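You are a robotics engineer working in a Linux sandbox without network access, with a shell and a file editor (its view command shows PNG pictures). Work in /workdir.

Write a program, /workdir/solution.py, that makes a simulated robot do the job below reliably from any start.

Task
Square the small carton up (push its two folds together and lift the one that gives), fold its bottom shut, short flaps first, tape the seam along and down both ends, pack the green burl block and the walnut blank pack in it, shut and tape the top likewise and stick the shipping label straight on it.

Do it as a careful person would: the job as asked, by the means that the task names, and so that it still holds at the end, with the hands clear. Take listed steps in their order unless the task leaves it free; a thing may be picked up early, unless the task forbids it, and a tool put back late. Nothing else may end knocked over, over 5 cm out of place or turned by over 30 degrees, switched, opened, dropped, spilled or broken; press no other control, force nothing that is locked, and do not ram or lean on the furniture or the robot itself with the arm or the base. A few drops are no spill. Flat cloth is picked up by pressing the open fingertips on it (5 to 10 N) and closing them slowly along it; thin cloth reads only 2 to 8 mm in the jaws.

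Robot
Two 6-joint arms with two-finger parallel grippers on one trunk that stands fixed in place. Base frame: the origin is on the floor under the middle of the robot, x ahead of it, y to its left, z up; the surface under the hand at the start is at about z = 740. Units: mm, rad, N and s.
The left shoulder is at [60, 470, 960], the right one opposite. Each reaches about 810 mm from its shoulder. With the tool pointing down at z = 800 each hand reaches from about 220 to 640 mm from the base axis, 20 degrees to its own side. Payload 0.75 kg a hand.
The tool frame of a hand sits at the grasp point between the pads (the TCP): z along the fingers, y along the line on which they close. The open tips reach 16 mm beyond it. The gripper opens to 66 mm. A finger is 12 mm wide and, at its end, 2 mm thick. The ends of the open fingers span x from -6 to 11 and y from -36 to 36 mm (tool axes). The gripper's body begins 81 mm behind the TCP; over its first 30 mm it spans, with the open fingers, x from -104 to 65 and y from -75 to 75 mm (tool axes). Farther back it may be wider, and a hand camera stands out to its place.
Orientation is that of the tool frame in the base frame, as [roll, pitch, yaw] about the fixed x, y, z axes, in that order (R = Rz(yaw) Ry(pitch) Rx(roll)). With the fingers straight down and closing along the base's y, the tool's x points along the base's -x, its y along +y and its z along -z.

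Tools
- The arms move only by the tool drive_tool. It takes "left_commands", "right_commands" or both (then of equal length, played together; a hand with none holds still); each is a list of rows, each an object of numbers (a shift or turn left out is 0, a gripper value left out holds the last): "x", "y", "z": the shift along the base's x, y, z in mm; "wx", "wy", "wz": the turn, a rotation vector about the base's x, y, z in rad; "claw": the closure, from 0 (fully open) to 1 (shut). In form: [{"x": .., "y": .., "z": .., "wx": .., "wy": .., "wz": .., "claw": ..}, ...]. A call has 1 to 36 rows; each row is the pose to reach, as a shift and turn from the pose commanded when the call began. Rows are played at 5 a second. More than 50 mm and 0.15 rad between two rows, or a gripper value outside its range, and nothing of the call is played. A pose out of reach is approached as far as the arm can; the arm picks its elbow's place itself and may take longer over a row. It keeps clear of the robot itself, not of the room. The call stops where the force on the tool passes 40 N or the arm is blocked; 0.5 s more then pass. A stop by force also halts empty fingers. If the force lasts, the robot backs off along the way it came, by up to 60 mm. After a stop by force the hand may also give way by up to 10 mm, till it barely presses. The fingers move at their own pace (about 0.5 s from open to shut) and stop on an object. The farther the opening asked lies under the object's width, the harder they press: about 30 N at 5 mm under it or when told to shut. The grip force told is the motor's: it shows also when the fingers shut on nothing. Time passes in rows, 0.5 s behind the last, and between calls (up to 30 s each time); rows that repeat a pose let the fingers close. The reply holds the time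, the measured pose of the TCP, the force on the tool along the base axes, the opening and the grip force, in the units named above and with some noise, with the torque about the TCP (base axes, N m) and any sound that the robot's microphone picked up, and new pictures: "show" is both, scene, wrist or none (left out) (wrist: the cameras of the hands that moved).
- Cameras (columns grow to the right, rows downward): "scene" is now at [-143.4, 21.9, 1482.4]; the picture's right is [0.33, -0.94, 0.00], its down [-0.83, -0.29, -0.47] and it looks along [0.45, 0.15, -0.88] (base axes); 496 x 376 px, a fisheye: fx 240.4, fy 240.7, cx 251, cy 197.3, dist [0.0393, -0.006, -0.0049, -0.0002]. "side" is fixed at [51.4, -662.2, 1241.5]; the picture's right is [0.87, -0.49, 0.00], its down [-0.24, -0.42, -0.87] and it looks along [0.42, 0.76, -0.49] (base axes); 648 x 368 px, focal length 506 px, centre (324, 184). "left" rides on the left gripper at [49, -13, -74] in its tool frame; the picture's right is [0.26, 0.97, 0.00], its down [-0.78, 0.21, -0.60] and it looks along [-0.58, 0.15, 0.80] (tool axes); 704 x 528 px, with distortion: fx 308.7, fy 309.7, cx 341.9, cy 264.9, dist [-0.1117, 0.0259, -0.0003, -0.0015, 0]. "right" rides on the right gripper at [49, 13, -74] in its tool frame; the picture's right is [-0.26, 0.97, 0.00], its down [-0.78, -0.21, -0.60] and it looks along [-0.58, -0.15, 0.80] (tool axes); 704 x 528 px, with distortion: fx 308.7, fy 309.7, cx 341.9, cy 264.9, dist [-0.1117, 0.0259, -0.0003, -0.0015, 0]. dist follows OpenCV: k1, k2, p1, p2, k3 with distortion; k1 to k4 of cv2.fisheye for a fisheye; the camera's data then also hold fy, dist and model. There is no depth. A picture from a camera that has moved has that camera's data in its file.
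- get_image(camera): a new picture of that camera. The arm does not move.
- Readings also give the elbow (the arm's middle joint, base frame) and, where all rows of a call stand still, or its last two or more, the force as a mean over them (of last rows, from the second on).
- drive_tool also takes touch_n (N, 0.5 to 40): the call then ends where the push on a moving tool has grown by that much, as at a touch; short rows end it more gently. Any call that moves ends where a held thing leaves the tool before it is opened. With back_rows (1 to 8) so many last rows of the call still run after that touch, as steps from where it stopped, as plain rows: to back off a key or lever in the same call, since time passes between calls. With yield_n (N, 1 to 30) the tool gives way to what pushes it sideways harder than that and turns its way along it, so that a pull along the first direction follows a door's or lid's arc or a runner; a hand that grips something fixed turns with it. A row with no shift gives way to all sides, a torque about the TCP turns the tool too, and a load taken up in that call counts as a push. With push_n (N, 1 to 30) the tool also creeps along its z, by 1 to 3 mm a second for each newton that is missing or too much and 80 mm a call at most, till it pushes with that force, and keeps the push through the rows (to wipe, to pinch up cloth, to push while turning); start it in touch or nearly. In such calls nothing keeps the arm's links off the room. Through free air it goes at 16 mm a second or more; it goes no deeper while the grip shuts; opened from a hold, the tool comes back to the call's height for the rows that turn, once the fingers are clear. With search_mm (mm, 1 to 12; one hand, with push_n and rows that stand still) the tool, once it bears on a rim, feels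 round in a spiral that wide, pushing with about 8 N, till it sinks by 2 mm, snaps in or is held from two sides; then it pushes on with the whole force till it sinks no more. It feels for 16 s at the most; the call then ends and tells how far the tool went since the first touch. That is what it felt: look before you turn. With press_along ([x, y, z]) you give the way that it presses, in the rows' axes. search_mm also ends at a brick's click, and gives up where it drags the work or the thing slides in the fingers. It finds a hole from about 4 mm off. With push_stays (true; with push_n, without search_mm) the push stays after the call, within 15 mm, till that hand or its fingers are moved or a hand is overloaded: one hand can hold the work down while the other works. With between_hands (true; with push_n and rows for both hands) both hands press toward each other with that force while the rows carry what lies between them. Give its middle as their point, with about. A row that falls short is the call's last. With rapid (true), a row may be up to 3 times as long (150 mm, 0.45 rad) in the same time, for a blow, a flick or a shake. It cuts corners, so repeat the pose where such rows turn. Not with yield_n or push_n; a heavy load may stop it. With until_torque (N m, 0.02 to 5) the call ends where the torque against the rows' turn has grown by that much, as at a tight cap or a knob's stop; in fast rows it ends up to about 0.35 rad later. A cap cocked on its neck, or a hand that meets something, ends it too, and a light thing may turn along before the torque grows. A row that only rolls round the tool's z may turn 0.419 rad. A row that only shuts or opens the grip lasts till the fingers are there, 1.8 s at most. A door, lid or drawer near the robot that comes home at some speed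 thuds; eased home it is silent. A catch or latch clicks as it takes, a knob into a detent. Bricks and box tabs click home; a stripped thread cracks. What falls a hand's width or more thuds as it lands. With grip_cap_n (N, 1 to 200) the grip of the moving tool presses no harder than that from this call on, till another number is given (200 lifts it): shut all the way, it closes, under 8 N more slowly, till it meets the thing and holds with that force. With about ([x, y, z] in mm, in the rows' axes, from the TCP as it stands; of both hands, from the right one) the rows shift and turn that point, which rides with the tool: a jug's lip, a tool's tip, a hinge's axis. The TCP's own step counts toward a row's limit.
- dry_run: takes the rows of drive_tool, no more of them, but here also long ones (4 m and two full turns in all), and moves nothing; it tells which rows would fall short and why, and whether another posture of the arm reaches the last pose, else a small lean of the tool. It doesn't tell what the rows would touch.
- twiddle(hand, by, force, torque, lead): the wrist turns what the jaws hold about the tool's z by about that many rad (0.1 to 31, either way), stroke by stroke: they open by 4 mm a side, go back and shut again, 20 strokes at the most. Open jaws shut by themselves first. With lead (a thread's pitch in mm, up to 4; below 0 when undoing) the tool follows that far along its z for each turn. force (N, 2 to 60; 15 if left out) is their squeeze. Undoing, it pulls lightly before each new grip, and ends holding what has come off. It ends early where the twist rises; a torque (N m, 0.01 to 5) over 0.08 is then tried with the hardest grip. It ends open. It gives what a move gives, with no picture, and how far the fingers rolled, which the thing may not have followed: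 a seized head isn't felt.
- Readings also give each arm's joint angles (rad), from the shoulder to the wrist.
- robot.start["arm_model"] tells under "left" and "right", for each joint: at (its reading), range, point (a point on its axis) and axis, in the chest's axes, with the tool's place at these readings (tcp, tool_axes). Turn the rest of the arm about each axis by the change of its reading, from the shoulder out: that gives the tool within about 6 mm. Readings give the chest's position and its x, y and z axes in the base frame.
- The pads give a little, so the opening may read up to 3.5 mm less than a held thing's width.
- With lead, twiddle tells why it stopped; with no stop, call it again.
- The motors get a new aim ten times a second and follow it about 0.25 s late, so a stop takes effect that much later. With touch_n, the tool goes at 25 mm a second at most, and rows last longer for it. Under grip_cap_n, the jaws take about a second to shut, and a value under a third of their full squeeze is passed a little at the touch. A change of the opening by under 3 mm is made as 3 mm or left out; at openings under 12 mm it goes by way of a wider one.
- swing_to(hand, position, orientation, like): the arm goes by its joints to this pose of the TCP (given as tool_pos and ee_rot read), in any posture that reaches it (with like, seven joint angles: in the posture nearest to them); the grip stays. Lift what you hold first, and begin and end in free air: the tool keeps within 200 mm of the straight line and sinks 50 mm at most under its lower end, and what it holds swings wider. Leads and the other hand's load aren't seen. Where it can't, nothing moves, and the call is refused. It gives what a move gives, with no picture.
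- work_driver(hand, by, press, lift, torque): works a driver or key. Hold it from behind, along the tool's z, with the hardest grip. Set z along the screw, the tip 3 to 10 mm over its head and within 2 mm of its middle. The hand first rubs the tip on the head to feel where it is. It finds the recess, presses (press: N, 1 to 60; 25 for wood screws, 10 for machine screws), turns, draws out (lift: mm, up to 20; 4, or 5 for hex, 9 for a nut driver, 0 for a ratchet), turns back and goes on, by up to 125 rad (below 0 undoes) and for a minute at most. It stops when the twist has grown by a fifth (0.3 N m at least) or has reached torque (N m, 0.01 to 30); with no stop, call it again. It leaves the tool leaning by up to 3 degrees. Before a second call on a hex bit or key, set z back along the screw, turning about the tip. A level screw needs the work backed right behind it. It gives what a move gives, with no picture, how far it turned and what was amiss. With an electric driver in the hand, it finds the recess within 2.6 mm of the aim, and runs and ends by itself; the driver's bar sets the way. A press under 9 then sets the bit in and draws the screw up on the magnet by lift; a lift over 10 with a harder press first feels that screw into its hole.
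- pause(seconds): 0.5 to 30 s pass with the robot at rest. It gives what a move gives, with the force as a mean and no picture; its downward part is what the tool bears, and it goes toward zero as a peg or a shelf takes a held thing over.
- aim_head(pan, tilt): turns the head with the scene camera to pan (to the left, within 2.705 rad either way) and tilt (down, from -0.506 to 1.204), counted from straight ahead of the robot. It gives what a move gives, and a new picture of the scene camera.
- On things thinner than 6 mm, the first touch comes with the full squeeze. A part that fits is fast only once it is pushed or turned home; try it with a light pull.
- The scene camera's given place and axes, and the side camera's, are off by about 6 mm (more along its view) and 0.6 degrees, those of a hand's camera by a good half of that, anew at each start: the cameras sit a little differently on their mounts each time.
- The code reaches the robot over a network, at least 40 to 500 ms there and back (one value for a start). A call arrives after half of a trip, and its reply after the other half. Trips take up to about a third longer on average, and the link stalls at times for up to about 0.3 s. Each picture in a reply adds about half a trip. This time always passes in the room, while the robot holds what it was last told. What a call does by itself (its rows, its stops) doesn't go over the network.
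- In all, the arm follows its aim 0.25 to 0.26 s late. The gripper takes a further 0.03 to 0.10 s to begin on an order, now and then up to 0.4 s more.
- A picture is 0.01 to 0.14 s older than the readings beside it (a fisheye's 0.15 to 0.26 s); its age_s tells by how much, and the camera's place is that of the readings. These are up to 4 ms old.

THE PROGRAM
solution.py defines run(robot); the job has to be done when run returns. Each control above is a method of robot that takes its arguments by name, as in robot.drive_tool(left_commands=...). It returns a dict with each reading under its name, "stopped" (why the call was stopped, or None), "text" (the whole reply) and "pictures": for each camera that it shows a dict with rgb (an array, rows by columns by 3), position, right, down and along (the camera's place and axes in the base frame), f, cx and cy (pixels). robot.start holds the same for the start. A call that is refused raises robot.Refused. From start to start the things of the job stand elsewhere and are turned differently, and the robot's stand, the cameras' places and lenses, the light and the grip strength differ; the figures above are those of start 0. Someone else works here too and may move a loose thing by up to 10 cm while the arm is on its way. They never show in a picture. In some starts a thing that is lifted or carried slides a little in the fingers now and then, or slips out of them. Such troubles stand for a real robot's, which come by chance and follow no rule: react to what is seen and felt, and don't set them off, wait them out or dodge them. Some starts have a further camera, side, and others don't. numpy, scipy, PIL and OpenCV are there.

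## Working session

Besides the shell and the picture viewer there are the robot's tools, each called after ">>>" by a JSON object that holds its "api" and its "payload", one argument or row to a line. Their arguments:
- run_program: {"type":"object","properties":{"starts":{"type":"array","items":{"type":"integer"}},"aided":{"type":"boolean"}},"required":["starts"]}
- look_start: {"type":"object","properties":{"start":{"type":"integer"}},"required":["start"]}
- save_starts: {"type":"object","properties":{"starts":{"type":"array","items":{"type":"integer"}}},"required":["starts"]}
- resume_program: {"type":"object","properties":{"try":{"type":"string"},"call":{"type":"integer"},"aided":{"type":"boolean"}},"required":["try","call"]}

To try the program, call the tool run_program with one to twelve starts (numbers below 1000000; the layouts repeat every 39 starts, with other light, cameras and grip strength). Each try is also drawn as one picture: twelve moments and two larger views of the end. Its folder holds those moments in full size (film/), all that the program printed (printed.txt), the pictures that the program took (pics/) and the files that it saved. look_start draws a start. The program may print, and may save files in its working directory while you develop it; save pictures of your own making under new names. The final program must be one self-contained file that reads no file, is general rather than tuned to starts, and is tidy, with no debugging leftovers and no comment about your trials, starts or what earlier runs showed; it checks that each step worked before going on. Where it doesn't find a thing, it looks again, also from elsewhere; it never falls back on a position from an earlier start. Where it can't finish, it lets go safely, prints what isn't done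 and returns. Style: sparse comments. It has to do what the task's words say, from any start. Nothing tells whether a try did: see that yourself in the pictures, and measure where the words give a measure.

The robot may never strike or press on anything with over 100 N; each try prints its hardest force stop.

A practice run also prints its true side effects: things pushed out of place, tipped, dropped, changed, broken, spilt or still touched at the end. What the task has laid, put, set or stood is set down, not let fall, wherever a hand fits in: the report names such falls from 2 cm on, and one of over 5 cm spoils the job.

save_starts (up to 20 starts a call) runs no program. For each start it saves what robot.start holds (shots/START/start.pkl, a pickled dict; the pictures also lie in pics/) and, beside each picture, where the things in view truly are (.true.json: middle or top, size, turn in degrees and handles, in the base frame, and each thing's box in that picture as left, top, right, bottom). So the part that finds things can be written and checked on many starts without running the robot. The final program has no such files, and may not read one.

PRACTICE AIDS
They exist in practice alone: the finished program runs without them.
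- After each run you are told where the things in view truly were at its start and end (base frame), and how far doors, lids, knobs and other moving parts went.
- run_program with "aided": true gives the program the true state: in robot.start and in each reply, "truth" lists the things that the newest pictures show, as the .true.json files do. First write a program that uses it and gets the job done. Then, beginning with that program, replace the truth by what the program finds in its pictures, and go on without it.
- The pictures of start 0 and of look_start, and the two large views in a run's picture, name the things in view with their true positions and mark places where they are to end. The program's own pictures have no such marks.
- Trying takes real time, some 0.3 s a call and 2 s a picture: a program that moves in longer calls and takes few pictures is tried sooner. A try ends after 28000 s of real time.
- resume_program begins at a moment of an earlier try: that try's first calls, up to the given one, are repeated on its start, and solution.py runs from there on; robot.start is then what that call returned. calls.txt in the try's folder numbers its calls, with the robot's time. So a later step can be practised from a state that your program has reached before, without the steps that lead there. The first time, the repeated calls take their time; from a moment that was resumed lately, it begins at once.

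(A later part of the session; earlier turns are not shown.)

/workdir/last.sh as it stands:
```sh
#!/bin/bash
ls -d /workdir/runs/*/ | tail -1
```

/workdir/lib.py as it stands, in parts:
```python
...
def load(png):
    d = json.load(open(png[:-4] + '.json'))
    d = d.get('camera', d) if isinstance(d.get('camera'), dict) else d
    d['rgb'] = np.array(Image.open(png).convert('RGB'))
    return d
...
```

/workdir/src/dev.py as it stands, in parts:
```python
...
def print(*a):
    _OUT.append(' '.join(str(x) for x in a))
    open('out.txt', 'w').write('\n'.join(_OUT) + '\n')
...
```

```bash
cd /workdir && sed -n 301,600p src/e_moves.py; cat src/dev.py; cat mk.sh
```

```text
def straddle(rig, B):
    """Hold both long flaps down with the left hand; the right one lets go."""
    L, R, way = rig.left, rig.right, straddling(B)
    rig.go(L, *L.away(0, 35 * Z + 20 * B[:3, 1], 85 * Z + 25 * B[:3, 1]))
    rig.travel({L: posture("left", *way)}, {L: 66})
    rig.go(L, *way[1:], speed=60)
    rig.seat(L, -14 * Z)
    rig.go(R, *R.away(0, 30 * Z, 90 * Z - 110 * B[:3, 1]))


def block_grip(height):
    """The hand leans along the block, which it takes off its middle so that the camera fits into the carton."""
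    return pose((-30, 0, height + 2), leaning(X, 28, X))


def at_block(A, height, boxes):
    return easiest("left", ([shifted(G, 90 * Z), G, shifted(G, 110 * Z)] for G in (A @ placed(0, 0, 0, t) @ block_grip(height) for t in (0, 180))), boxes)


def packing(B, floor, height):
    """The way over the left flap and down into the middle of the carton, with the block across the seam."""
    G = pose(vec(*B[:2, 3], floor), B[:3, :3] @ rot(Z, 90)) @ block_grip(height)
    top, left = (B[2, 3] + FLAP + 15 - floor) * Z, B[:3, 1]
    return [shifted(G, d) for d in (top + 120 * left, top + 15 * left, top - 60 * Z, 15 * Z, -2 * Z)]


def check_grip(arm, low, high, what):
    if not low < arm.opening < high:
        arm.carry()
        raise Failed(f"{what} isn't in the hand")


def take_block(rig, path, height):
    L = rig.left
    rig.travel({L: posture("left", *path)}, {L: 66})
    hsnap(rig, 'hover')
    rig.go(L, path[1], speed=100)
    rig.go(L, opening=0, hold=4, grip_cap_n=200)
    check_grip(L, 17, 50, "the block")
    L.carry(1.5, balls=[(*apply(inv(block_grip(height)), (x, 0, height / 2)), 28) for x in (-45, 0, 45)])
    rig.go(L, path[2])
    hsnap(rig, 'lifted')
    check_grip(L, 17, 50, "the block")


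def put_block(rig, path):
    L = rig.left
    rig.travel({L: posture("left", *path)})
    check_grip(L, 17, 50, "the block")
    rig.go(L, *path[1:-1], speed=100)
    rig.go(L, path[-1], speed=40)
    state(rig, 'down')
    L.carry()
    rig.go(L, opening=62, hold=2)
    rig.go(L, *path[-2::-1])


ROLLER, ROLLER_R = vec(141.5, -50.5, 29), 12.0
GUN_BALLS = np.array([(39, 8, 29, 60), (125, -38, 29, 36), (-135, -17, 29, 20), (-95, -17, 29, 20), (-40, -12, 29, 35)], float)
GUN_GRIP = pose((-38, -17, 33), rot(Y, -45) @ rot(Z, 180) @ DOWN)
GUN_CARRY = pose((-40, -17, 33), DOWN)


def turning(A, B):
    a, b = A @ GUN_CARRY, B @ GUN_CARRY
    turn = heading(B) - heading(A)
    way = [pose(a[:3, 3] + s * (b - a)[:3, 3] + 5 * Z, rot(Z, s * turn) @ a[:3, :3]) for s in np.linspace(0, 1, 7)]
    return [shifted(a, 80 * Z), a, *way, b, shifted(b, 80 * Z)]


def turn_gun(rig, A, B):
    R, way = rig.right, turning(A, B)
    rig.travel({R: posture("right", *way)}, {R: 60})
    rig.go(R, way[1])
    rig.go(R, opening=0, hold=4, grip_cap_n=200)
    check_grip(R, 15, 32, "the tape gun")
    rig.go(R, *way[2:-1], effort=2 * Z, speed=120)
    rig.go(R, opening=50, hold=2)
    rig.go(R, way[-1])


def raising(A, G=GUN_GRIP):
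    """The hand's way from the lying gun to the hanging one. The nose stays on the table while it would else sink in the jaws."""
    nose, way = apply(A, (150, -17, 0)), []
    for deg in np.linspace(0, 90, 10):
        W = pose(nose, rot(A[:3, 1], deg)) @ pose(-nose) @ A @ G
        way.append(shifted(W, ((A @ G)[:3, 3] - W[:3, 3]) * (0.7, 0.7, 0) + Z * max(deg - 55, 0) * 1.5))
    return [shifted(way[0], 80 * Z), *way, shifted(way[-1], 120 * Z)]


def parking(view, A, C):
    """A place on the bare table for the gun that now lies at A, clear of the work on the carton at C."""
    bare = ((like(view.image, WOOD, 0.12) > 0.4) & (view.hidden == 0)).astype(np.float32)
    rim = np.vstack([np.column_stack([ring(ball[:2], ball[3] + 12), np.zeros(10)]) for ball in GUN_BALLS])
    right = min(C[1, 3] - 275, -385)
    zones = [(placed(C[0, 3], 0, TABLE, 0), vec(135, -right, 99)), (C, vec(45, 320, 99))]

    def score(B):
        p = apply(B, rim)
        own = outside(p, A @ pose((20, -10, 0)), vec(190, 110, 99)) < 0
        taken = np.mean(np.where(own, 0, 1 - view.sample(bare, view.project(p[None]))[0]))
        room = min(0.2 - 3 * taken, *(0.2 + outside(p, *zone).min() / 200 for zone in zones), 0.2 + (p[:, 0].min() - C[0, 3] + 110) / 200)
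        return room if room < 0 else min(room, ease("right", raising(B))[0], ease("right", turning(A, B))[0])

    spots = [(x, y, yaw) for x in range(390, 601, 30) for y in range(-690, -419, 30) for yaw in range(-155, -94, 15)]
    spots.sort(key=lambda s: np.linalg.norm((vec(*s) - (450, -560, -125)) * (1, 1, 3)))
    return best((placed(x, y, TABLE, yaw) for x, y, yaw in spots), score, 0.17)


def hold_gun(arm, G):
    arm.carry(5, *apply(inv(G), [(20, 0, 29), ROLLER]), np.column_stack([apply(inv(G), GUN_BALLS[:, :3]), GUN_BALLS[:, 3]]))


def take_gun(rig, A):
    R, way = rig.right, raising(A)
    rig.travel({R: posture("right", *way)}, {R: 56})
    rig.go(R, way[1])
    rig.go(R, opening=0, hold=4, grip_cap_n=200)
    check_grip(R, 15, 32, "the tape gun")
    R.carry(3)
    rig.go(R, *way[2:8], speed=100)
    hold_gun(R, GUN_GRIP)
    rig.go(R, *way[8:])
    check_grip(R, 15, 32, "the tape gun")


def put_gun(rig, A, G):
    R, way = rig.right, raising(A, G)
    rig.travel({R: way[-1]})
    rig.go(R, *way[-2:7:-1])
    R.carry(3)
    rig.go(R, *way[7:0:-1], speed=100)
    R.carry()
    rig.go(R, shifted(way[1], -2 * Z))
    rig.go(R, opening=50, hold=2)
    rig.go(R, way[0])


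def gun_at(B, x, z, lean, y=0.0):
    """The gun's pose with its roller at x, y, z over the shut carton and its handle leaning toward the far end."""
    axes = rot(Y, lean) @ np.column_stack([-Z, X, -Y])
    return B @ pose(vec(x, y, z + CARD) - axes @ ROLLER, axes)


def taping(B, G=GUN_GRIP):
    return [gun_at(B, *p) @ G for p in ((110, 40, 10), (140, -55, 12), (0, 12, 10), (-130, 8, -60), (-126, -58, -60), (-170, -45, -20))]


def press_roller(rig, way, force):
    """Bring the roller against a wall. The wrist's torque tells its load better than the arm's force does."""
    R, total, effort = rig.right, np.zeros(3), NO_FORCE
    lever = np.cross(R.goal[:3, :3] @ R.points[1], -way)
    free = R.moment
    for _ in range(14):
        load = (R.moment - free) @ lever / (lever @ lever)
        note('     load %.1f at %.1f' % (load, total @ way))
        if effort.any() and abs(load - force) < 0.5:
            break
        if load > 1.6 and not effort.any():
            step, effort = -load / 0.35, way * force
        else:
            step = np.clip((force - load) / 0.35, -6, 6) if effort.any() else 5
        total += step * way
        rig.go(R, shifted(R.goal, step * way), effort=effort, speed=30)
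    else:
        raise Failed("the roller didn't meet the carton")
    return total


def tape_seam(rig, B, G):
    """Roll up the far wall, along the seam and down the near wall, and cut. Returns the rips heard on these three stretches."""
    L, R = rig.left, rig.right
    ex, ey = B[:3, 0], B[:3, 1]
    off, rips = np.zeros(3), []

    def at(x, z, lean):
        return shifted(gun_at(B, x, z, lean) @ G, off)

    def count():
        rips.append(sum("rip" in s for s in rig.sounds))
        rig.sounds.clear()

    rig.go(R, at(150, 20, 12), at(152, -20, 12), at(150, -55, 12), speed=100)
    rig.go(R, at(142, -55, 12), speed=30)
    off += press_roller(rig, -ex, 5.2) + 16 * ex
    gsnap(rig, 'pressed')
    rig.sounds.clear()
    rig.go(R, at(126, -10, 12), at(125, 22, 10), effort=R.effort, speed=30)
    count()
    rig.drive({R: [at(108, 20, 10), at(100, 12, 10)]}, efforts={R: [-2 * ex, -3 * Z - 2 * ex]}, speed=30)
    off += rig.seat(R, -7 * Z)
    gsnap(rig, 'on top')
    rig.go(R, at(10, 12, 10), effort=-7 * Z - 2 * ex, speed=50)
    gsnap(rig, 'half')
    side = tip(apply(B, (0, 58, CARD)), tilted("left", 42, -90))
    rig.go(L, *L.away(0, 25 * Z + 10 * Y - 15 * ex))
    rig.go(L, shifted(side, 40 * Z + 25 * Y - 50 * ex), opening=40)
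    rig.go(L, shifted(side, 10 * Z), side, speed=60)
    rig.seat(L, -18 * Z)
    rig.go(R, at(-95, 12, 5), effort=-7 * Z - 2 * ex, speed=50)
    count()
    gsnap(rig, 'near end')
    rig.drive({R: [at(-108, 12, -25), at(-122, 10, -50), at(-136, 4, -60), at(-128, -10, -60)]}, speed=30,
              efforts={R: [-7 * Z - 2 * ex, -4 * Z - 2 * ex, -2 * Z, 2 * ex]})
    off += rig.seat(R, 10 * ex)
    gsnap(rig, 'seated')
    rig.sounds.clear()
    rig.go(R, at(-128, -58, -60), effort=10 * ex, speed=25)
    count()
    gsnap(rig, 'near wall')
    rig.go(R, at(-129, -58, -42), at(-137, -58, -26), effort=8 * ex, speed=30, spin=0.4)
    rig.go(R, at(-170, -45, -20), speed=40)
    rig.go(R, at(-180, 45, -20), gun_at(B, -150, 70, 0, -120) @ G)
    rig.go(L, *L.away(0, 40 * Z, 110 * ey + 110 * Z))
    return rips


PINCH = vec(-40, 0, 0)


def label_paths(A, P, boxes):
    """The left hand's ways for drawing the label off the feeder at A and for laying it down at P, free end first."""
    def ways(turn, pitch):
        G = tip(PINCH, rot(Z, turn) @ aim(rot(Y, pitch) @ X, Y))
        back, forth = rot(Z, turn) @ -X, rot(Z, turn) @ X
        reach = (LABEL / 2 - PINCH[:2]) @ np.abs(forth[:2])
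        take = [A @ shifted(G, d) for d in (70 * back + 50 * Z, 35 * back + 12 * Z, 0 * Z, 25 * Z - 15 * X, 75 * Z - 50 * X, 130 * Z - 70 * X)]
        lay = [P @ shifted(G, reach * ((1 - math.cos(a)) * forth + math.sin(a) * Z) + up * Z)
               for a, up in zip(np.radians(pitch * vec(1, 1, 0.66, 0.33, 0)), (60, 8, 2, 2, 2))]
        return take, lay + [P @ shifted(G, d) for d in (9 * Z + 4 * back, 12 * Z + 45 * back, 70 * Z + 70 * back)]

    def score(pair):
        return min(comfort({"left": path}, boxes) for path in pair)

    return best((ways(turn, pitch) for turn in (0, -15, 15, -30, -45, -60) for pitch in (32, 40)), score, 0.12)


def take_label(rig, path):
    L = rig.left
    rig.travel({L: posture("left", *path)}, {L: 36})
    rig.go(L, *path[1:3], speed=60)
    lsnap(rig, 'at label')
    rig.go(L, opening=0, hold=5, grip_cap_n=200)
    lsnap(rig, 'pinched')
    rig.go(L, *path[3:], speed=60)
    L.carry(balls=[(0, 0, z, 40) for z in (50, 90)])
    lsnap(rig, 'lifted')


def thumb(P, x, z=0.0):
    """The right hand's fingertips side by side on the label."""
    toward = P[:3, :3] @ rot(Z, -35) @ X
    return tip(apply(P, (x, 0, z)), aim(-Z * 0.97 + toward * -0.26, -P[:3, 0]))


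def lay_label(rig, path, P):
    L, R = rig.left, rig.right
    rig.travel({L: posture("left", *path)})
    lsnap(rig, 'over')
    rig.go(L, *path[1:5], speed=40)
    lsnap(rig, 'laid')
    L.carry()
    rig.travel({R: thumb(P, 40, 70)}, {R: 40})
    rig.go(R, thumb(P, 40), speed=50)
    rig.seat(R, -10 * Z)
    lsnap(rig, 'pinned')
    rig.go(L, path[5], opening=14, hold=3)
    rig.go(L, path[6], speed=40)
    rig.go(L, path[7])
    lsnap(rig, 'let go')
    rest(rig, L)


def smooth_label(rig, P):
    R = rig.right
    level = apply(inv(P), apply(R.goal, (0, 0, 16)))[2]
    rig.go(R, thumb(P, -46, level), effort=-8 * Z, speed=40)
    rig.go(R, *R.away(0, 60 * Z))


import pickle, json, traceback, time as _time
np.set_printoptions(precision=1, suppress=True, linewidth=200)
LOG, _OUT = [], []
def print(*a):
    _OUT.append(' '.join(str(x) for x in a))
    open('out.txt', 'w').write('\n'.join(_OUT) + '\n')
note = print
def I(a): return str(np.round(a).astype(int).tolist()).replace(',', '')
class Spy:
    def __init__(self, robot):
        self.r, self.start, self.Refused, self.n, self.k = robot, robot.start, robot.Refused, 0, 0
        self.truth = {t['name']: t for t in robot.start.get('truth', [])}
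        self.fresh = self.last = robot.start
        self.seen = {}
    def __getattr__(self, name):
        f = getattr(self.r, name)
        def g(**a):
            r = f(**a)
            self.n += 1; self.k += 1
            self.fresh = r
            if 'left_tool_pos' in r: self.last = r
            if 'truth' in r: self.seen = {t['name']: t for t in r.get('truth', [])}
            for t in r.get('truth', []): self.truth[t['name']] = t
            LOG.append(dict(n=self.n, k=self.k, name=name, args=a, reply={k: v for k, v in r.items() if k != 'pictures'},
                            pics={c: {k: v for k, v in p.items() if k != 'rgb'} for c, p in r.get('pictures', {}).items()}))
            if r.get('stopped') and 'as much as was asked' not in r['stopped']: print('  [%d] STOPPED %s' % (self.n, r['stopped'][:70]))
            for k in r:
                if ('heard' in k or 'reach' in k) and 'rip' not in str(r[k]): print('  [%d] %s: %s' % (self.n, k, str(r[k])[:90]))
            return r
        return g
NAMES = ['front', 'left', 'back', 'right']
def true_frame(rig):
    seen, mem = rig.robot.seen, rig.robot.truth
    get = lambda n, d=0: mem['small carton ' + n]['now'] if 'small carton ' + n in mem else d
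    ang = next((seen['small carton %s wall' % n]['now'] if n != 'back' else 180 - seen['small carton back wall']['now'] for n in NAMES[1:] if 'small carton %s wall' % n in seen), get('left wall', 90))
    up, lo = [get(n + ' top flap') for n in NAMES], [get(n + ' bottom flap') for n in NAMES]
    names = ['small carton'] + ['small carton %s wall' % n for n in NAMES[1:]] + ['small carton %s %s flap' % (n, e) for e in ('top', 'bottom') for n in NAMES]
    pairs = [(P[0][:3, 3], seen[n]['centre']) for n, P in zip(names, panels(ang, up, lo)) if n in seen]
    if len(pairs) < 3: return None
    A, B = (np.array(a, float) for a in zip(*pairs))
    Rm = Rotation.align_vectors(B - B.mean(0), A - A.mean(0))[0].as_matrix()
    return pose(B.mean(0) - Rm @ A.mean(0), Rm), ang, up, lo
def true_carton(rig):
    t = true_frame(rig)
    if t is None: return None
    F, ang, up, lo = t
    if F[2, 1] > 0.99:
        C = F @ pose((75 * math.cos(math.radians(ang)), 0, 0), LYING.T)
        return Carton('lying', (*C[:2, 3], heading(C), ang, 0, *up))
    if F[2, 2] < -0.99:
        C = F @ pose(R=rot(Y, 180)); b = Carton('on flaps', (*F[:2, 3], heading(C), 180 - ang, F[2, 3] - 866.5, lo[0], lo[3], lo[2], lo[1]))
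    elif F[2, 2] > 0.99: b = Carton('on bottom', (*F[:2, 3], heading(F), ang, F[2, 3] - 794.1, *up))
    else: return None
    if not -135 < b.yaw < 45: b = Carton(b.stance, (*b.state[:2], (b.yaw + 360) % 360 - 180, *b.state[3:5], *np.roll(b.flaps, 2)))
    return b
def tbox(rig):
    b = true_carton(rig)
    if b is not None: return '%s %s' % (b.stance[-5:], I(b.state))
    t = true_frame(rig)
    return '?' if t is None else 'TILTED %s z%s ang%.0f' % (I(t[0][:3, 3]), I(t[0][:3, 2] * 100), t[1])
def head(rig): return '[%d t%.0f]' % (rig.robot.n, rig.last['time_s'])
def state(rig, tag='', more=''):
    print(head(rig), tag, *('| %s e%s F%s g%.0f' % (a.side[0].upper(), I(a.read[:3, 3] - a.goal[:3, 3]), I(a.force), a.opening) for a in (rig.left, rig.right)), more)
def snap(rig, tag=''):
    state(rig, tag, tbox(rig))
def csnap(rig, box, found):
    print(head(rig), 'see', box.stance[-5:], I(box.state), '%.2f' % found, 'true', tbox(rig))
def tthing(rig, n):
    t = rig.robot.seen.get(n)
    return '-' if t is None else '%s y%d t%d' % (I(t['centre']), t['yaw'], t['tilt'])
def bsnap(rig, blocks):
    print(head(rig), *('%s %s y%d true %s;' % (n[:5], I(A[:3, 3]), heading(A), tthing(rig, n)) for n, A in blocks.items()))
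def hsnap(rig, tag):
    if SNAPS:
        rig.picture('left'); print(head(rig), tag, 'L', I(rig.left.read[:3, 3]), 'g%.0f' % rig.left.opening, *(tthing(rig, n) for n in BLOCKS))
def lsnap(rig, tag):
    if SNAPS:
        rig.picture('left'); t = tthing(rig, 'shipping label'); rig.picture('scene'); state(rig, tag, t + ' ' + tthing(rig, 'shipping label'))
        if 'side' in SIDE: rig.picture('side')
def gsnap(rig, tag):
    R = rig.right
    if not SNAPS: return
    rig.picture('scene')
    b, t = true_carton(rig), rig.robot.seen.get('red tape gun')
    s = '%s %s: %s' % (head(rig), tag, tbox(rig))
    if t is None and SNAPS > 1:
        rig.picture('right'); t = rig.robot.seen.get('red tape gun')
    if b is not None and t is not None:
        c, h = np.array(t['centre'], float), np.array(t['handles'][0], float)
        Rm = Rotation.align_vectors([unit(h - c), R.read[:3, 1]], [unit(vec(-94, -17, 0)), GUN_GRIP[:3, 1]], weights=[10, 1])[0].as_matrix()
        G = pose(c - Rm @ vec(0, 0, 29), Rm); W, rel = inv(b.rim) @ G, inv(G) @ R.read
        s += ' | roller %s lean %.0f roll %.0f | grip %s phi %.0f pry %.0f' % (I(apply(W, ROLLER) - CARD * Z), math.degrees(math.atan2(-W[0, 0], -W[2, 0])), math.degrees(math.asin(W[1, 0])), I(rel[:3, 3]), math.degrees(math.atan2(rel[0, 2], -rel[2, 2])), math.degrees(math.asin(rel[0, 1])))
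    Bt = (b.rim if b is not None else np.eye(4))[:3, :3].T
    print(s, 'g%.0f e%s F%s M%s' % (R.opening, I(Bt @ (R.read[:3, 3] - R.goal[:3, 3])), I(Bt @ R.force), I(Bt @ R.moment / 10)))
SIDE = []
def run(robot):
    spy = Spy(robot)
    SIDE.extend(robot.start.get('pictures', {}))
    job = Job(spy); rig = job.rig
    first = 0
    if RESUME:
        d = pickle.load(open(RESUME, 'rb')); first = d['step']
        job.__dict__.update(d['job']); job.eyes.mount = d['mount']; rig.obstacles = d['obstacles']; spy.k = spy.n = d['k']; spy.truth = {**d['truth'], **spy.truth}; SIDE.extend(d['side'])
        if 'box' in d: job.box = Carton(*d['box'])
        for a in (rig.left, rig.right): a.__dict__.update(d[a.side])
    try:
        for k, (name, step) in list(enumerate(job.steps()))[first:]:
            d = dict(step=k, job={n: v for n, v in job.__dict__.items() if n not in ('rig', 'eyes', 'box', 'guesses')}, mount=job.eyes.mount, obstacles=rig.obstacles, k=spy.k, truth=spy.truth, side=SIDE,
                     **{a.side: {n: v for n, v in a.__dict__.items() if n != 'rig'} for a in (rig.left, rig.right)})
            if job.box: d['box'] = job.box.stance, job.box.state
            pickle.dump(d, open('state_%d.pkl' % k, 'wb'))
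            print('== %d %s: call %d t=%.0f' % (k, name, spy.k, rig.last['time_s']))
            if k > LAST: break
            job.attempt(step)
        print('== END t=%.0f' % rig.last['time_s'])
    except Exception:
        print(traceback.format_exc()[-600:])
    finally:
        pickle.dump(LOG, open('log.pkl', 'wb'))
#!/bin/bash
# mk.sh final | mk.sh SNAPS LAST [RUN STEP] [extra.py via $EX]
cd /workdir; S="src/a_core.py src/b_robot.py src/c_carton.py src/d1_fit.py src/d2_eyes.py src/e_moves.py src/f_job.py"
if [ "$1" = final ]; then cat $S | grep -Ev '^\s*(note|state|[a-z]?snap)\(' > solution.py
else R=None; [ -n "$3" ] && R="'$(ls -d /workdir/runs/$3*)/state_$4.pkl'"
 (cat $S src/dev.py $EX; echo "SNAPS, LAST, RESUME = $1, $2, $R") > solution.py; fi
python3 -m py_compile solution.py
```

```bash
cd /workdir && cat src/d1_fit.py src/d2_eyes.py
```

```text
STEP = 0.5
CORNERS = np.array([(a, b, c) for a in (-1, 1) for b in (-1, 1) for c in (-1, 1)], float)


def pieces(a, b, n):
    p = np.linspace(a, b, n + 1)
    return np.stack([p[:-1], p[1:]], 1)


def outline(points, counts):
    """Short pieces along a closed polygon; a side with a count of 0 is left out."""
    return np.vstack([pieces(a, b, n) for a, b, n in zip(points, np.roll(points, -1, 0), counts) if n])


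def rectangle(T, hx, hy, counts, z=0.0):
    return outline(apply(T, [(-hx, -hy, z), (hx, -hy, z), (hx, hy, z), (-hx, hy, z)]), counts)


def circle(T, centre, r, n):
    a = np.linspace(0, 2 * math.pi, n, endpoint=False)
    return outline(apply(T, np.column_stack([np.cos(a), np.sin(a), 0 * a]) * r * (1 + 3.3 / n ** 2) + centre), [1] * n)


def screened(eye, points, solids):
    """Which points lie behind one of the boxes, each a pose and half sizes."""
    out = np.zeros(len(points), bool)
    for T, half in solids:
        o, p = apply(inv(T), eye), apply(inv(T), points)
        d = p - o + 1e-9
        a, b = (-half - o) / d, (half - o) / d
        enter, leave = np.minimum(a, b).max(1), np.maximum(a, b).min(1)
        out |= (enter < leave) & (enter < 1 - 4 / np.linalg.norm(d, axis=1))
    return out


class View(Camera):
    """A picture in which models are fitted by their edges."""

    def __init__(self, picture, mount=np.eye(4)):
        super().__init__(picture)
        self.T = self.T @ mount
        self.image = self.rgb.astype(np.float32) / 160
        self.hidden = np.zeros(self.rgb.shape[:2], np.float32)

    def sample(self, image, px, border=0):
        flat = px.reshape(len(px), -1, 2).astype(np.float32)
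        out = cv2.remap(image, flat, None, cv2.INTER_LINEAR, borderMode=cv2.BORDER_CONSTANT, borderValue=(border,) * 3)
        return out.reshape(px.shape[:-1] + image.shape[2:])

    def responses(self, ends, reach, gate):
        """For each piece, how much of an edge the picture shows at offsets across it (0 to 1), and where it is hidden."""
        along = ends[:, 1] - ends[:, 0]
        normal = along[:, ::-1] * (1, -1) / (np.linalg.norm(along, axis=1, keepdims=True) + 1e-9)
        offsets = np.arange(-reach - 2, reach + 2 + STEP, STEP)
        px = ends[:, :1, None] + np.linspace(0.06, 0.94, 8)[:, None, None] * along[:, None, None] + offsets[:, None] * normal[:, None, None]
        colour = self.sample(self.image, px).mean(1)
        a, b = colour[:, 2:-6], colour[:, 6:-2]
        rise = np.linalg.norm(b - a, axis=2) + 1e-3
        d = np.log((b + 0.05) / (a + 0.05))
        contrast = np.sqrt(d.mean(2) ** 2 + 9 * d.var(2)) * gate(colour[:, :-8], colour[:, 8:]) / 0.045
        contrast = ndimage.maximum_filter1d(contrast, 3, axis=1) ** 2
        hidden = ndimage.maximum_filter1d(self.sample(self.hidden, px, 1).max(1), 5, axis=1)[:, 4:-4] > 0.3
        return (rise / ndimage.maximum_filter1d(rise, 9, axis=1)) ** 2 * contrast / (contrast + 1), hidden, normal

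    def fit(self, model, guess, spread, gate, rounds=3, start=None):
        """The parameters near guess at which the model's edges lie on the picture's, and the share of them found.

        model gives pieces of edges (in space, or seen by a camera of its own), their weights and boxes that may hide them."""
        guess, spread = np.array(guess, float), np.array(spread, float)
        x, rng = np.array(guess if start is None else start, float), np.random.default_rng(0)
        for k in range(rounds):
            edges, weights, solids = model(x)
            use = (weights > 0) & ~screened(self.T[:3, 3], edges.mean(1), solids)
            ends = self.project(edges[use])
            slopes = np.stack([self.project(model(x + d)[0][use].mean(1)) - self.project(edges[use].mean(1)) for d in np.diag(spread / 20)], -1) * 20
            width = 0.4 ** k
            reach = int(np.clip(np.percentile(np.linalg.norm(slopes, axis=(1, 2)), 90) * 2.2 * width + 3, 4, 40))
            response, hidden, normal = self.responses(ends, reach, gate)
            slopes = np.einsum("ni,nij->nj", normal, slopes)
            weight = weights[use] * np.clip(np.linalg.norm(ends[:, 1] - ends[:, 0], axis=1) / 6, 0, 1)
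            table = np.where(hidden, 0.3, response) * weight[:, None]
            step = search(table, slopes / STEP, (x - guess) / spread, width, rng)
            x = x + step * spread
        at = np.arange(len(table)), np.clip(np.rint(slopes @ step / STEP + reach / STEP).astype(int), 0, table.shape[1] - 1)
        shown = weight * ~hidden[at]
        return x, float(ndimage.maximum_filter1d(response, 3, axis=1)[at] @ shown / (shown.sum() + 2))


def search(table, slopes, offset, width, rng):
    """The step that moves all rows of the table onto their highest values, found by narrowing down random tries."""
    n, size = table.shape
    mean, root = np.zeros(len(offset)), np.eye(len(offset)) * width * 1.2
    rows = np.arange(n) * size
    for _ in range(14):
        tries = mean + rng.standard_normal((1200, len(mean))) @ root.T
        blur = np.median(np.linalg.norm(slopes @ root, axis=1)) * 0.25
        smooth = ndimage.gaussian_filter1d(ndimage.maximum_filter1d(table, 1 + 2 * int(blur / 2), axis=1), max(blur / 2, 0.6), axis=1).ravel()
        d = np.clip(tries @ slopes.T + size // 2, 0, size - 1.001)
        i = d.astype(int)
        score = (smooth[rows + i] * (1 + i - d) + smooth[rows + i + 1] * (d - i)).sum(1) - 0.25 * ((tries + offset) ** 2).sum(1)
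        best = tries[np.argsort(score)[-90:]]
        mean, root = best.mean(0), np.linalg.cholesky(np.cov(best.T).reshape(root.shape) + 0.12 * root @ root.T)
    return mean


def tint(colour):
    """Red and blue against green, whatever the brightness."""
    c = np.log(colour + 0.05)
    return np.stack([c[..., 0] - c[..., 1], c[..., 2] - c[..., 1]], -1)


def like(colour, wanted, width):
    return np.exp(-0.5 * ((tint(colour) - wanted) ** 2).sum(-1) / width ** 2)


PLATFORM = np.array([(-242, -605, 833), (178, -605, 833), (178, 605, 833), (-242, 605, 833)], float)
WOOD, GREY, RED, ORANGE = vec(0, 0), vec(-0.18, 0.31), vec(0.83, 0.13), vec(0.26, -0.57)
BLOCKS = {"green burl block": (vec(120, 45, 34), vec(-0.75, -0.03), 0.2), "walnut blank pack": (vec(130, 44, 22), vec(0.23, -0.11), 0.07)}
LABEL, LABEL_Z = vec(114, 76), 815.0
ROLL = vec(39, 8, 29)
CELL = 4.0


def grid(us, vs):
    return np.array([(u, v) for u in us for v in vs], float)


def ring(centre, r):
    a = np.linspace(0, 2 * math.pi, 10, endpoint=False)
    return np.column_stack([np.cos(a), np.sin(a)]) * r + centre


def white(colour):
    return like(colour, GREY, 0.15) * np.clip((colour.mean(-1) - 1.05) / 0.25, 0, 1)


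def match(view, z, area, turns, marks, pad=70):
    """The place and turn at which a pattern shows best in a level plane, and how well (0 to 1).

    A mark holds a map over the picture, the points where it is high and those where it is low."""
    xs, ys = (np.arange(a - pad * CELL, b + pad * CELL, CELL) for a, b in area)
    px = view.project(np.stack([*np.meshgrid(xs, ys, indexing="ij"), np.full((len(xs), len(ys)), z)], -1))
    maps = [view.sample(m.astype(np.float32), px) for m, _, _ in marks]
    best = (-1.0,)
    for yaw in turns:
        def mean(m, points):
            cells = np.rint(np.reshape(points, (-1, 2)) @ rz(math.radians(yaw))[:2, :2].T / CELL).astype(int) + pad
            return sum(m[i:i + len(xs) - 2 * pad, j:j + len(ys) - 2 * pad] for i, j in cells) / max(len(cells), 1)

        score = np.prod([np.clip(mean(m, high) - mean(m, low), 0, 1) + 0.1 for m, (_, high, low) in zip(maps, marks)], 0)
        i, j = np.unravel_index(score.argmax(), score.shape)
        best = max(best, (score[i, j] ** (1 / len(marks)) - 0.1, xs[i + pad], ys[j + pad], yaw))
    return best[1:], best[0]


def find_table_edge(view):
    xs, ys = np.arange(200, 400, 2.0), np.arange(-600, 200, 10.0)
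    colour = np.median(view.sample(view.image, view.project(np.stack([*np.meshgrid(xs, ys, indexing="ij"), np.full((len(xs), len(ys)), TABLE)], -1))), 1)
    return xs[np.argmax((like(colour, WOOD, 0.1) > 0.5) & (colour.mean(1) > 0.78))]


def find_block(view, name, floor, area=((200, 640), (-350, 520))):
    size, shade, width = BLOCKS[name]
    hx, hy, h = size / (2, 2, 1)
    own, light = like(view.image, shade, width) * (view.image.mean(2) > 0.3), white(view.image)
    ends = grid((hx - 32, hx - 20, hx - 8), (-12, 0, 12))
    guess, score = match(view, floor + h, area, range(-90, 90, 10),
                         [(own, ends, []), (own, -ends, []), (light, grid((-10, 0, 10), (-12, 0, 12)), grid((-10, 10), (-34, 34)))], 20)
    if score < 0.35:
        return None

    def model(x):
        T = placed(*x[:2], floor, x[2])
        edges = np.vstack([rectangle(T, hx, hy, (5, 2, 5, 2), z) for z in (0, h)] + [pieces(*apply(T, [(s * hx, t * hy, 0), (s * hx, t * hy, h)]), 1) for s, t in grid((-1, 1), (-1, 1))])
        return edges, np.ones(len(edges)), [(shifted(T, h / 2 * Z), size / 2 - 1)]

    x, found = view.fit(model, guess, (5, 5, 6), lambda a, b: np.maximum(like(a, shade, width * 1.5), like(b, shade, width * 1.5)) * 0.5)
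    return placed(*x[:2], floor, x[2]) if found > 0.25 else None


def find_label(view):
    light = white(view.image)
    dark = like(view.image, GREY, 0.12) * (view.image.mean(2) < 0.9)
    hx, hy = LABEL / 2
    side = grid((-20, 0, 20, 40), (hy + 9,))
    guess, score = match(view, LABEL_Z, ((380, 760), (-200, 450)), range(-70, 71, 5),
                         [(light, grid((-50, -25, 0, 25, 50), (-32, 0, 32)), []), (dark, side, []), (dark, side * (1, -1), []), (dark, grid((hx + 12,), (-25, 0, 25)), [])], 24)
    if score < 0.35:
        return None

    def model(x):
        edges = rectangle(placed(*x[:2], LABEL_Z, x[2]), hx, hy, (4, 3, 4, 3))
        return edges, np.ones(len(edges)), []

    x, found = view.fit(model, guess, (5, 5, 5), lambda a, b: np.clip(np.log((b.mean(-1) + 0.05) / (a.mean(-1) + 0.05)), 0, 1) * (a.mean(-1) < 1.2) * 0.2)
    return placed(*x[:2], LABEL_Z, x[2]) if found > 0.4 else None


def gun_edges(T):
    roll, hub = [circle(T, ROLL + z * Z, 54, 12) for z in (-24, 24)], circle(T, ROLL + 25 * Z, 38, 10)
    handle = [rectangle(T @ pose((-87, -17, 29)), 66, 11, (4, 0, 4, 1), z) for z in (-12, 12)]
    edges = np.vstack([*roll, hub, *handle])
    solids = [(T @ pose(ROLL, rot(Z, t)), vec(49, 19, 23)) for t in (0, 45, 90, 135)] + [(T @ pose((-87, -17, 29)), vec(65, 10, 11))]
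    return edges, np.ones(len(edges)), solids


def gun_colour(a, b):
    return np.max([like(c, shade, 0.2) for c in (a, b) for shade in (RED, ORANGE)], 0) * 0.3


def find_gun(view):
    red, orange = like(view.image, RED, 0.25), like(view.image, ORANGE, 0.2)
    along = np.arange(-140, -30, 15)
    guess, score = match(view, TABLE + 48, ((220, 680), (-950, -100)), range(-180, 180, 8),
                         [(red, ring(ROLL[:2], 26), []), (orange, ring(ROLL[:2], 47), []), (red, grid(along, (-17,)), grid(along, (-45, 11)))], 42)
    if score < 0.35:
        return None
    x, found = view.fit(lambda x: gun_edges(placed(*x[:2], TABLE, x[2])), guess, (5, 5, 5), gun_colour)
    return placed(*x[:2], TABLE, x[2]) if found > 0.3 else None


def find_flat(view):
    """The frame of the flat carton: under the middle of the wall that lies on the table, y toward the left fold."""
    woody = like(view.image, WOOD, 0.15) > 0.5
    light = np.where(woody, np.clip(np.log(view.image.mean(2) + 0.01) + 2 * tint(view.image)[..., 0], -0.2, 0.3), 0) * 6
    hx, left, right = DEEP / 2 + FLAP, LONG / 2, -LONG / 2 - SHORT
    xs, ys, band = np.linspace(-hx + 12, hx - 12, 10), np.linspace(right + 12, left - 12, 14), vec(7, 14, 30)
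    marks = [(light, grid(part, y - s * band), grid(part, y + s * band)) for y, s in ((left, 1), (right, -1)) for part in np.split(xs, 2)]
    marks += [(light, grid(s * (hx - band), ys), grid(s * (hx + band), ys)) for s in (1, -1)]
    guess, score = match(view, TABLE + 7, ((280, 600), (-400, 120)), np.arange(-60, 61, 2.5), marks, 82)

    def model(x):
        T = placed(*x[:2], TABLE, x[2])
        edges = outline(apply(T, [(-hx, right, 12), (hx, right, 12), (hx, left, 7), (-hx, left, 7)]), (6, 8, 6, 8))
        return edges, np.ones(len(edges)), []

    x, found = view.fit(model, guess, (5, 5, 2), lambda a, b: like(b, WOOD, 0.1) * (b.mean(-1) > a.mean(-1)) * 1.5)
    return placed(*x[:2], TABLE, x[2]) if score > 0.2 and found > 0.4 else None


def find_carton(view, box, spread=(12, 12, 5), walls=4, flaps=12):
    """The carton near its expected state, and how well its edges were found."""
    spread = np.concatenate([spread, [walls, 1], np.broadcast_to(flaps, 4)])
    x, found = view.fit(lambda x: Carton(box.stance, x).edges(), box.state, spread,
                        lambda a, b: np.maximum(like(a, WOOD, 0.12), like(b, WOOD, 0.12)), 4)
    return Carton(box.stance, x), found


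class Eyes:
    def __init__(self, rig):
        self.rig, self.mount = rig, np.eye(4)

    def view(self, picture):
        """The picture with its colours measured against the table's and the arms blanked out."""
        view = View(picture, self.mount)
        spots = np.column_stack([grid(range(310, 540, 8), range(-700, 200, 8)), np.full(29 * 113, TABLE)])
        view.image /= np.median(view.sample(view.image, view.project(spots[None]))[0], 0)
        arms = np.zeros(view.hidden.shape, np.uint8)
        for arm in (self.rig.left, self.rig.right):
            _, elbow, wrist = forward(arm.side, arm.q, True)
            p, r = arm.balls(arm.q)
            links = np.vstack([np.linspace(shoulder(arm.side), elbow, 9), np.linspace(elbow, wrist, 9)])
            for c, size in zip(np.vstack([p, links]), np.append(r + 22, [55] * 18)):
                cv2.circle(arms, tuple(map(int, view.project(c))), int(size * view.K[0, 0] / np.linalg.norm(c - view.T[:3, 3])) + 1, 1, -1)
        grey = (tint(view.image)[..., 1] > 0.15) & (view.image.mean(2) < 1.1) | (view.image.mean(2) < 0.25)
        view.hidden = ((arms > 0) & grey | (ndimage.maximum_filter(view.rgb.max(2), 3) < 12)).astype(np.float32)
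        return view

    def calibrate(self, picture):
        """Find how the head camera sits on its mount from the outline of the robot's own platform."""
        view, edges = self.view(picture), outline(PLATFORM, (10, 30, 10, 30))
        shade = np.median(view.sample(view.image, view.project(pieces((100, -300, 833), (100, 300, 833), 30))).reshape(-1, 3), 0)

        def offset(x):
            return pose(x[:3], from_rotvec(np.radians(x[3:])))

        def gate(a, b):
            level = np.exp(-(np.log(b.mean(-1) / shade.mean() + 1e-3) / 0.5) ** 4)
            return level * like(b, tint(shade), 0.07) * np.clip((tint(b) - tint(a))[..., 1] / 0.06, 0, 1)

        x, found = view.fit(lambda x: (apply(view.T @ inv(view.T @ offset(x)), edges), np.ones(len(edges)), []), np.zeros(6), (4, 4, 7, 0.5, 0.5, 0.5), gate, 4)
        self.mount = self.mount @ offset(x)
        return found > 0.6
```

```bash
cd /workdir && cat ed.py p.sh lg.py; ls runs | tail -5; python3 - <<'E'
import pickle,glob
L=pickle.load(open(glob.glob('runs/071*/log.pkl')[0],'rb'))
for e in L:
    if 'left the tool' in (e['reply'].get('stopped') or ''):
        print(e['n'], e['reply']['stopped']); print(e['reply']['text'][:900])
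E
```

```text
def sub(p,*pairs):
    p='/workdir/src/'+p; s=open(p).read()
    for a,b in pairs:
        assert s.count(a)==1,(s.count(a),a)
        s=s.replace(a,b)
    open(p,'w').write(s)
#!/bin/bash
grep -v '^\s*$' $(/workdir/last.sh)out.txt | grep -v "force on the tool changed" | cut -c1-${1:-220}
import pickle,sys,subprocess,numpy as np
d=subprocess.getoutput('./last.sh') if len(sys.argv)<4 else sys.argv[3]
for e in pickle.load(open(d+'/log.pkl','rb')):
    r=e['reply']
    if int(sys.argv[1])<=e['n']<=int(sys.argv[2]) and e['name']!='get_image':
        f=lambda k:str(np.round(r[k]).astype(int).tolist()).replace(',','')
        print(e['n'],e['name'][:5],'L',f('left_tool_pos'),f('left_contact_force'),'R',f('right_tool_pos'),f('right_contact_force'),(r.get('stopped') or '')[:30])
067_start32
068_start32
069_start32
070_start32
071_start32
134 stopped in row 6 (right hand): the held thing left the tool; the commanded pose is now the measured one
time_s: 324.7
left_tool_pos: [335.5, -80.0, 938.7]
left_ee_rot: [3.129, 0.504, 2.192]
left_contact_force: [-2.6, 3.1, 4.9]
left_moment: [0.05, 0.04, 0.04]
left_finger_gap: 66.1
left_grasp_force: 0.1
left_joint angles: [1.14, 0.632, 0.0, 1.117, -0.133, 0.902, 0.25]
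left_elbow: [153.9, 265.0, 1166.9]
right_tool_pos: [461.2, -533.4, 855.1]
right_ee_rot: [-3.141, -0.302, -2.159]
right_contact_force: [-0.9, 0.4, -0.2]
right_moment: [-0.03, -0.04, -0.01]
right_finger_gap: 0.0
right_grasp_force: 21.9
right_joint angles: [-0.031, 0.438, 0.0, 1.698, -0.278, 1.183, -0.887]
right_elbow: [240.8, -476.1, 1205.9]
right joints allow a turn about the tool's z of: [3.84, -2.094]
chest position: [-0.2, 0.1, 960.2]
chest axes: [[1.0, 0.0, 0.0001], [0.0, 1.0, -0.0001], [-0.0001, 0.0001, 1.0]]
head pan, tilt: [-0.099, 0.801]
stopped in row 6 (right hand): the held thing left the tool; the commanded pose is n
```

```bash
cd /workdir && cat mock.py mock_extra.py
```

```text
import sys,pickle,subprocess,traceback
src=subprocess.getoutput("cat src/a_core.py src/b_robot.py src/c_carton.py src/d1_fit.py src/d2_eyes.py src/e_moves.py src/f_job.py | grep -Ev '^\\s*(note|state|[a-z]?snap)\\('")
open('/tmp/m.py','w').write(src); exec(compile(src,'/tmp/m.py','exec'))
np.set_printoptions(precision=1,suppress=True,linewidth=200)
LAY=pickle.load(open('layouts.pkl','rb')); W={}; rng=np.random.default_rng(int(sys.argv[1]))
class Bot:
    class Refused(Exception): pass
    def __init__(s,st): s.start=st
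    def __getattr__(s,n): return lambda **a: {'pictures':{'scene':None,'left':None,'right':None}}
_init=Arm.__init__; _read,_q=Arm.read,Arm.q
def init(a,rig,side): a.rig,a.side=rig,side; a._q=_q.fget(a); a.goal=_read.fget(a); a._g=66; _init(a,rig,side)
Arm.__init__=init; Arm.read=property(lambda a:a.goal); Arm.q=property(lambda a:a._q); Arm.force=property(lambda a:-getattr(a,'effort',NO_FORCE)); Arm.opening=property(lambda a:a._g)
def where(): return '/'.join(f.name for f in traceback.extract_stack() if f.filename=='/tmp/m.py' and f.name not in('attempt','go','drive','commands','run','seat','<dictcomp>'))
_commands=Arm.commands
def commands(a,steps):
    out=_commands(a,steps); a._way=[]
    for T,_ in steps: a._q=nearest(a.side,T,a._q); a._way.append(a._q)
    return out
Arm.commands=commands
def low(k,v):
    k=k+' '+where()
    k=k.replace('tip_over/','').replace('fetch/','').replace('square_up/','')
    if v<W['low'].get(k,1e9): W['low'][k]=v
def play(rig,cmds,gaps,**o):
    n=len(next(iter(cmds.values()))); W['t']+=n/5+0.8; job=W['job']
    ways={a:a._way if a in cmds else [a._q]*n for a in (rig.left,rig.right)}
    for i in range(n):
        (p,r),(c,s)=(a.balls(w[i]) for a,w in ways.items())
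        d=(np.linalg.norm(p[:,None]-c,axis=2)-r[:,None]-s).min()
        if d<(-16 if 'fold_long' in where() or 'straddle' in where() else -3): low('arms',d)
        for a,(p,r) in zip(ways,((p,r),(c,s))):
            if a not in cmds: continue
            if margin(ways[a][i])<0.03: low('margin '+a.side,100*margin(ways[a][i]))
            boxes={'feeder':job.feeder[0],'tongue':job.feeder[1],'platform':(pose((-32,0,783)),vec(210,605,50))} if hasattr(job,'feeder') else {}
            if 'label' in where(): boxes.pop('tongue')
            if not any(k in where() for k in('take_block','put')): boxes.update({n[:5]:block_box(n,A) for n,A in W['blocks'].items()})
            for k,b in boxes.items():
                d=(outside(p,*b)-r).min()
                if d<3: low(k+' '+a.side,d)
    for a,g in gaps.items():
        if g is not None: a._g=g or (2 if 'flap' in where() or 'label' in where() else 22)
    if 'touch_n' in o:
        for a in cmds: a.goal=shifted(a.goal,-14*Z)
        return 'as much as was asked'
    return ''
Rig.play=play
def swing(rig,a,T,like=None): a.lost=False
Rig.swing=swing
Eyes.view=lambda e,p:None; Eyes.calibrate=lambda e,p:True
def jitter(T,mm=6,deg=2.5): return placed(*(T[:2,3]+rng.normal(0,mm,2)),T[2,3],heading(T)+rng.normal(0,deg))
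find_table_edge=lambda v:{200:230,250:264,300:312}[W['edge']]; find_label=lambda v:W['label']; find_gun=lambda v:W['gun']; find_flat=lambda v:W['flat']
def find_block(v,n,floor,*a): A=W['blocks'].get(n); return A if A is not None and abs(A[2,3]-floor)<5 else None
def find_carton(v,box,**k):
    if box.stance=='lying' and box.angle<9: return box,0.7
    return Carton.at(box.stance,jitter(box.base,3,1.2),box.flaps,box.angle if box.angle<60 else 90),0.8 if box.stance!='lying' or not 'tip_over' in where() else 0.6
def wrap(name,after):
    f=globals()[name]
    def g(*a,**k): r=f(*a,**k); after(*a,**k); return r
    globals()[name]=g
wrap('drag',lambda rig,C,D,b:W.update(flat=jitter(shifted(D,10*Y),4,1.5))); wrap('turn_gun',lambda rig,A,B:W.update(gun=jitter(B,3,2)))
_fetch=Job.fetch
def fetch(j,n): _fetch(j,n); W['blocks'].pop(n); W['held']=n
Job.fetch=fetch
def put(rig,path):
    if 'clear_blocks' in where(): W['pl']=1; (n,A),=W['blocks'].items(); W['blocks'][W['held']]=shifted(A,BLOCKS[n][0][2]*Z)
wrap('put_block',put)
press_roller=lambda rig,way,f:-16*way*-1
class V:
    hidden=np.zeros((2,2)); image=np.ones((2,2,3))
    def project(s,p): return p
    def sample(s,m,p): return (p[...,0]>W['edge']).astype(float)
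_parking=parking; parking=lambda v,A,C:_parking(V(),A,C)
exec(open('mock_extra.py').read())
for s in map(int,sys.argv[2:] or range(39)):
    W.clear(); W.update(LAY[s],low={},t=0); W['blocks']=dict(W['blocks']); job=W['job']=Job(Bot(W['start'])); out=[]
    for name,step in job.steps():
        try: step()
        except Failed as e:
            out.append('FAIL %s in %s'%(e,'/'.join(f.name for f in traceback.extract_tb(e.__traceback__)[1:-1]))); break
    print(s,'P'*bool(W.get('pl')),*out,*('%s %.0f;'%(k.replace('seal/',''),v) for k,v in W['low'].items()))
```

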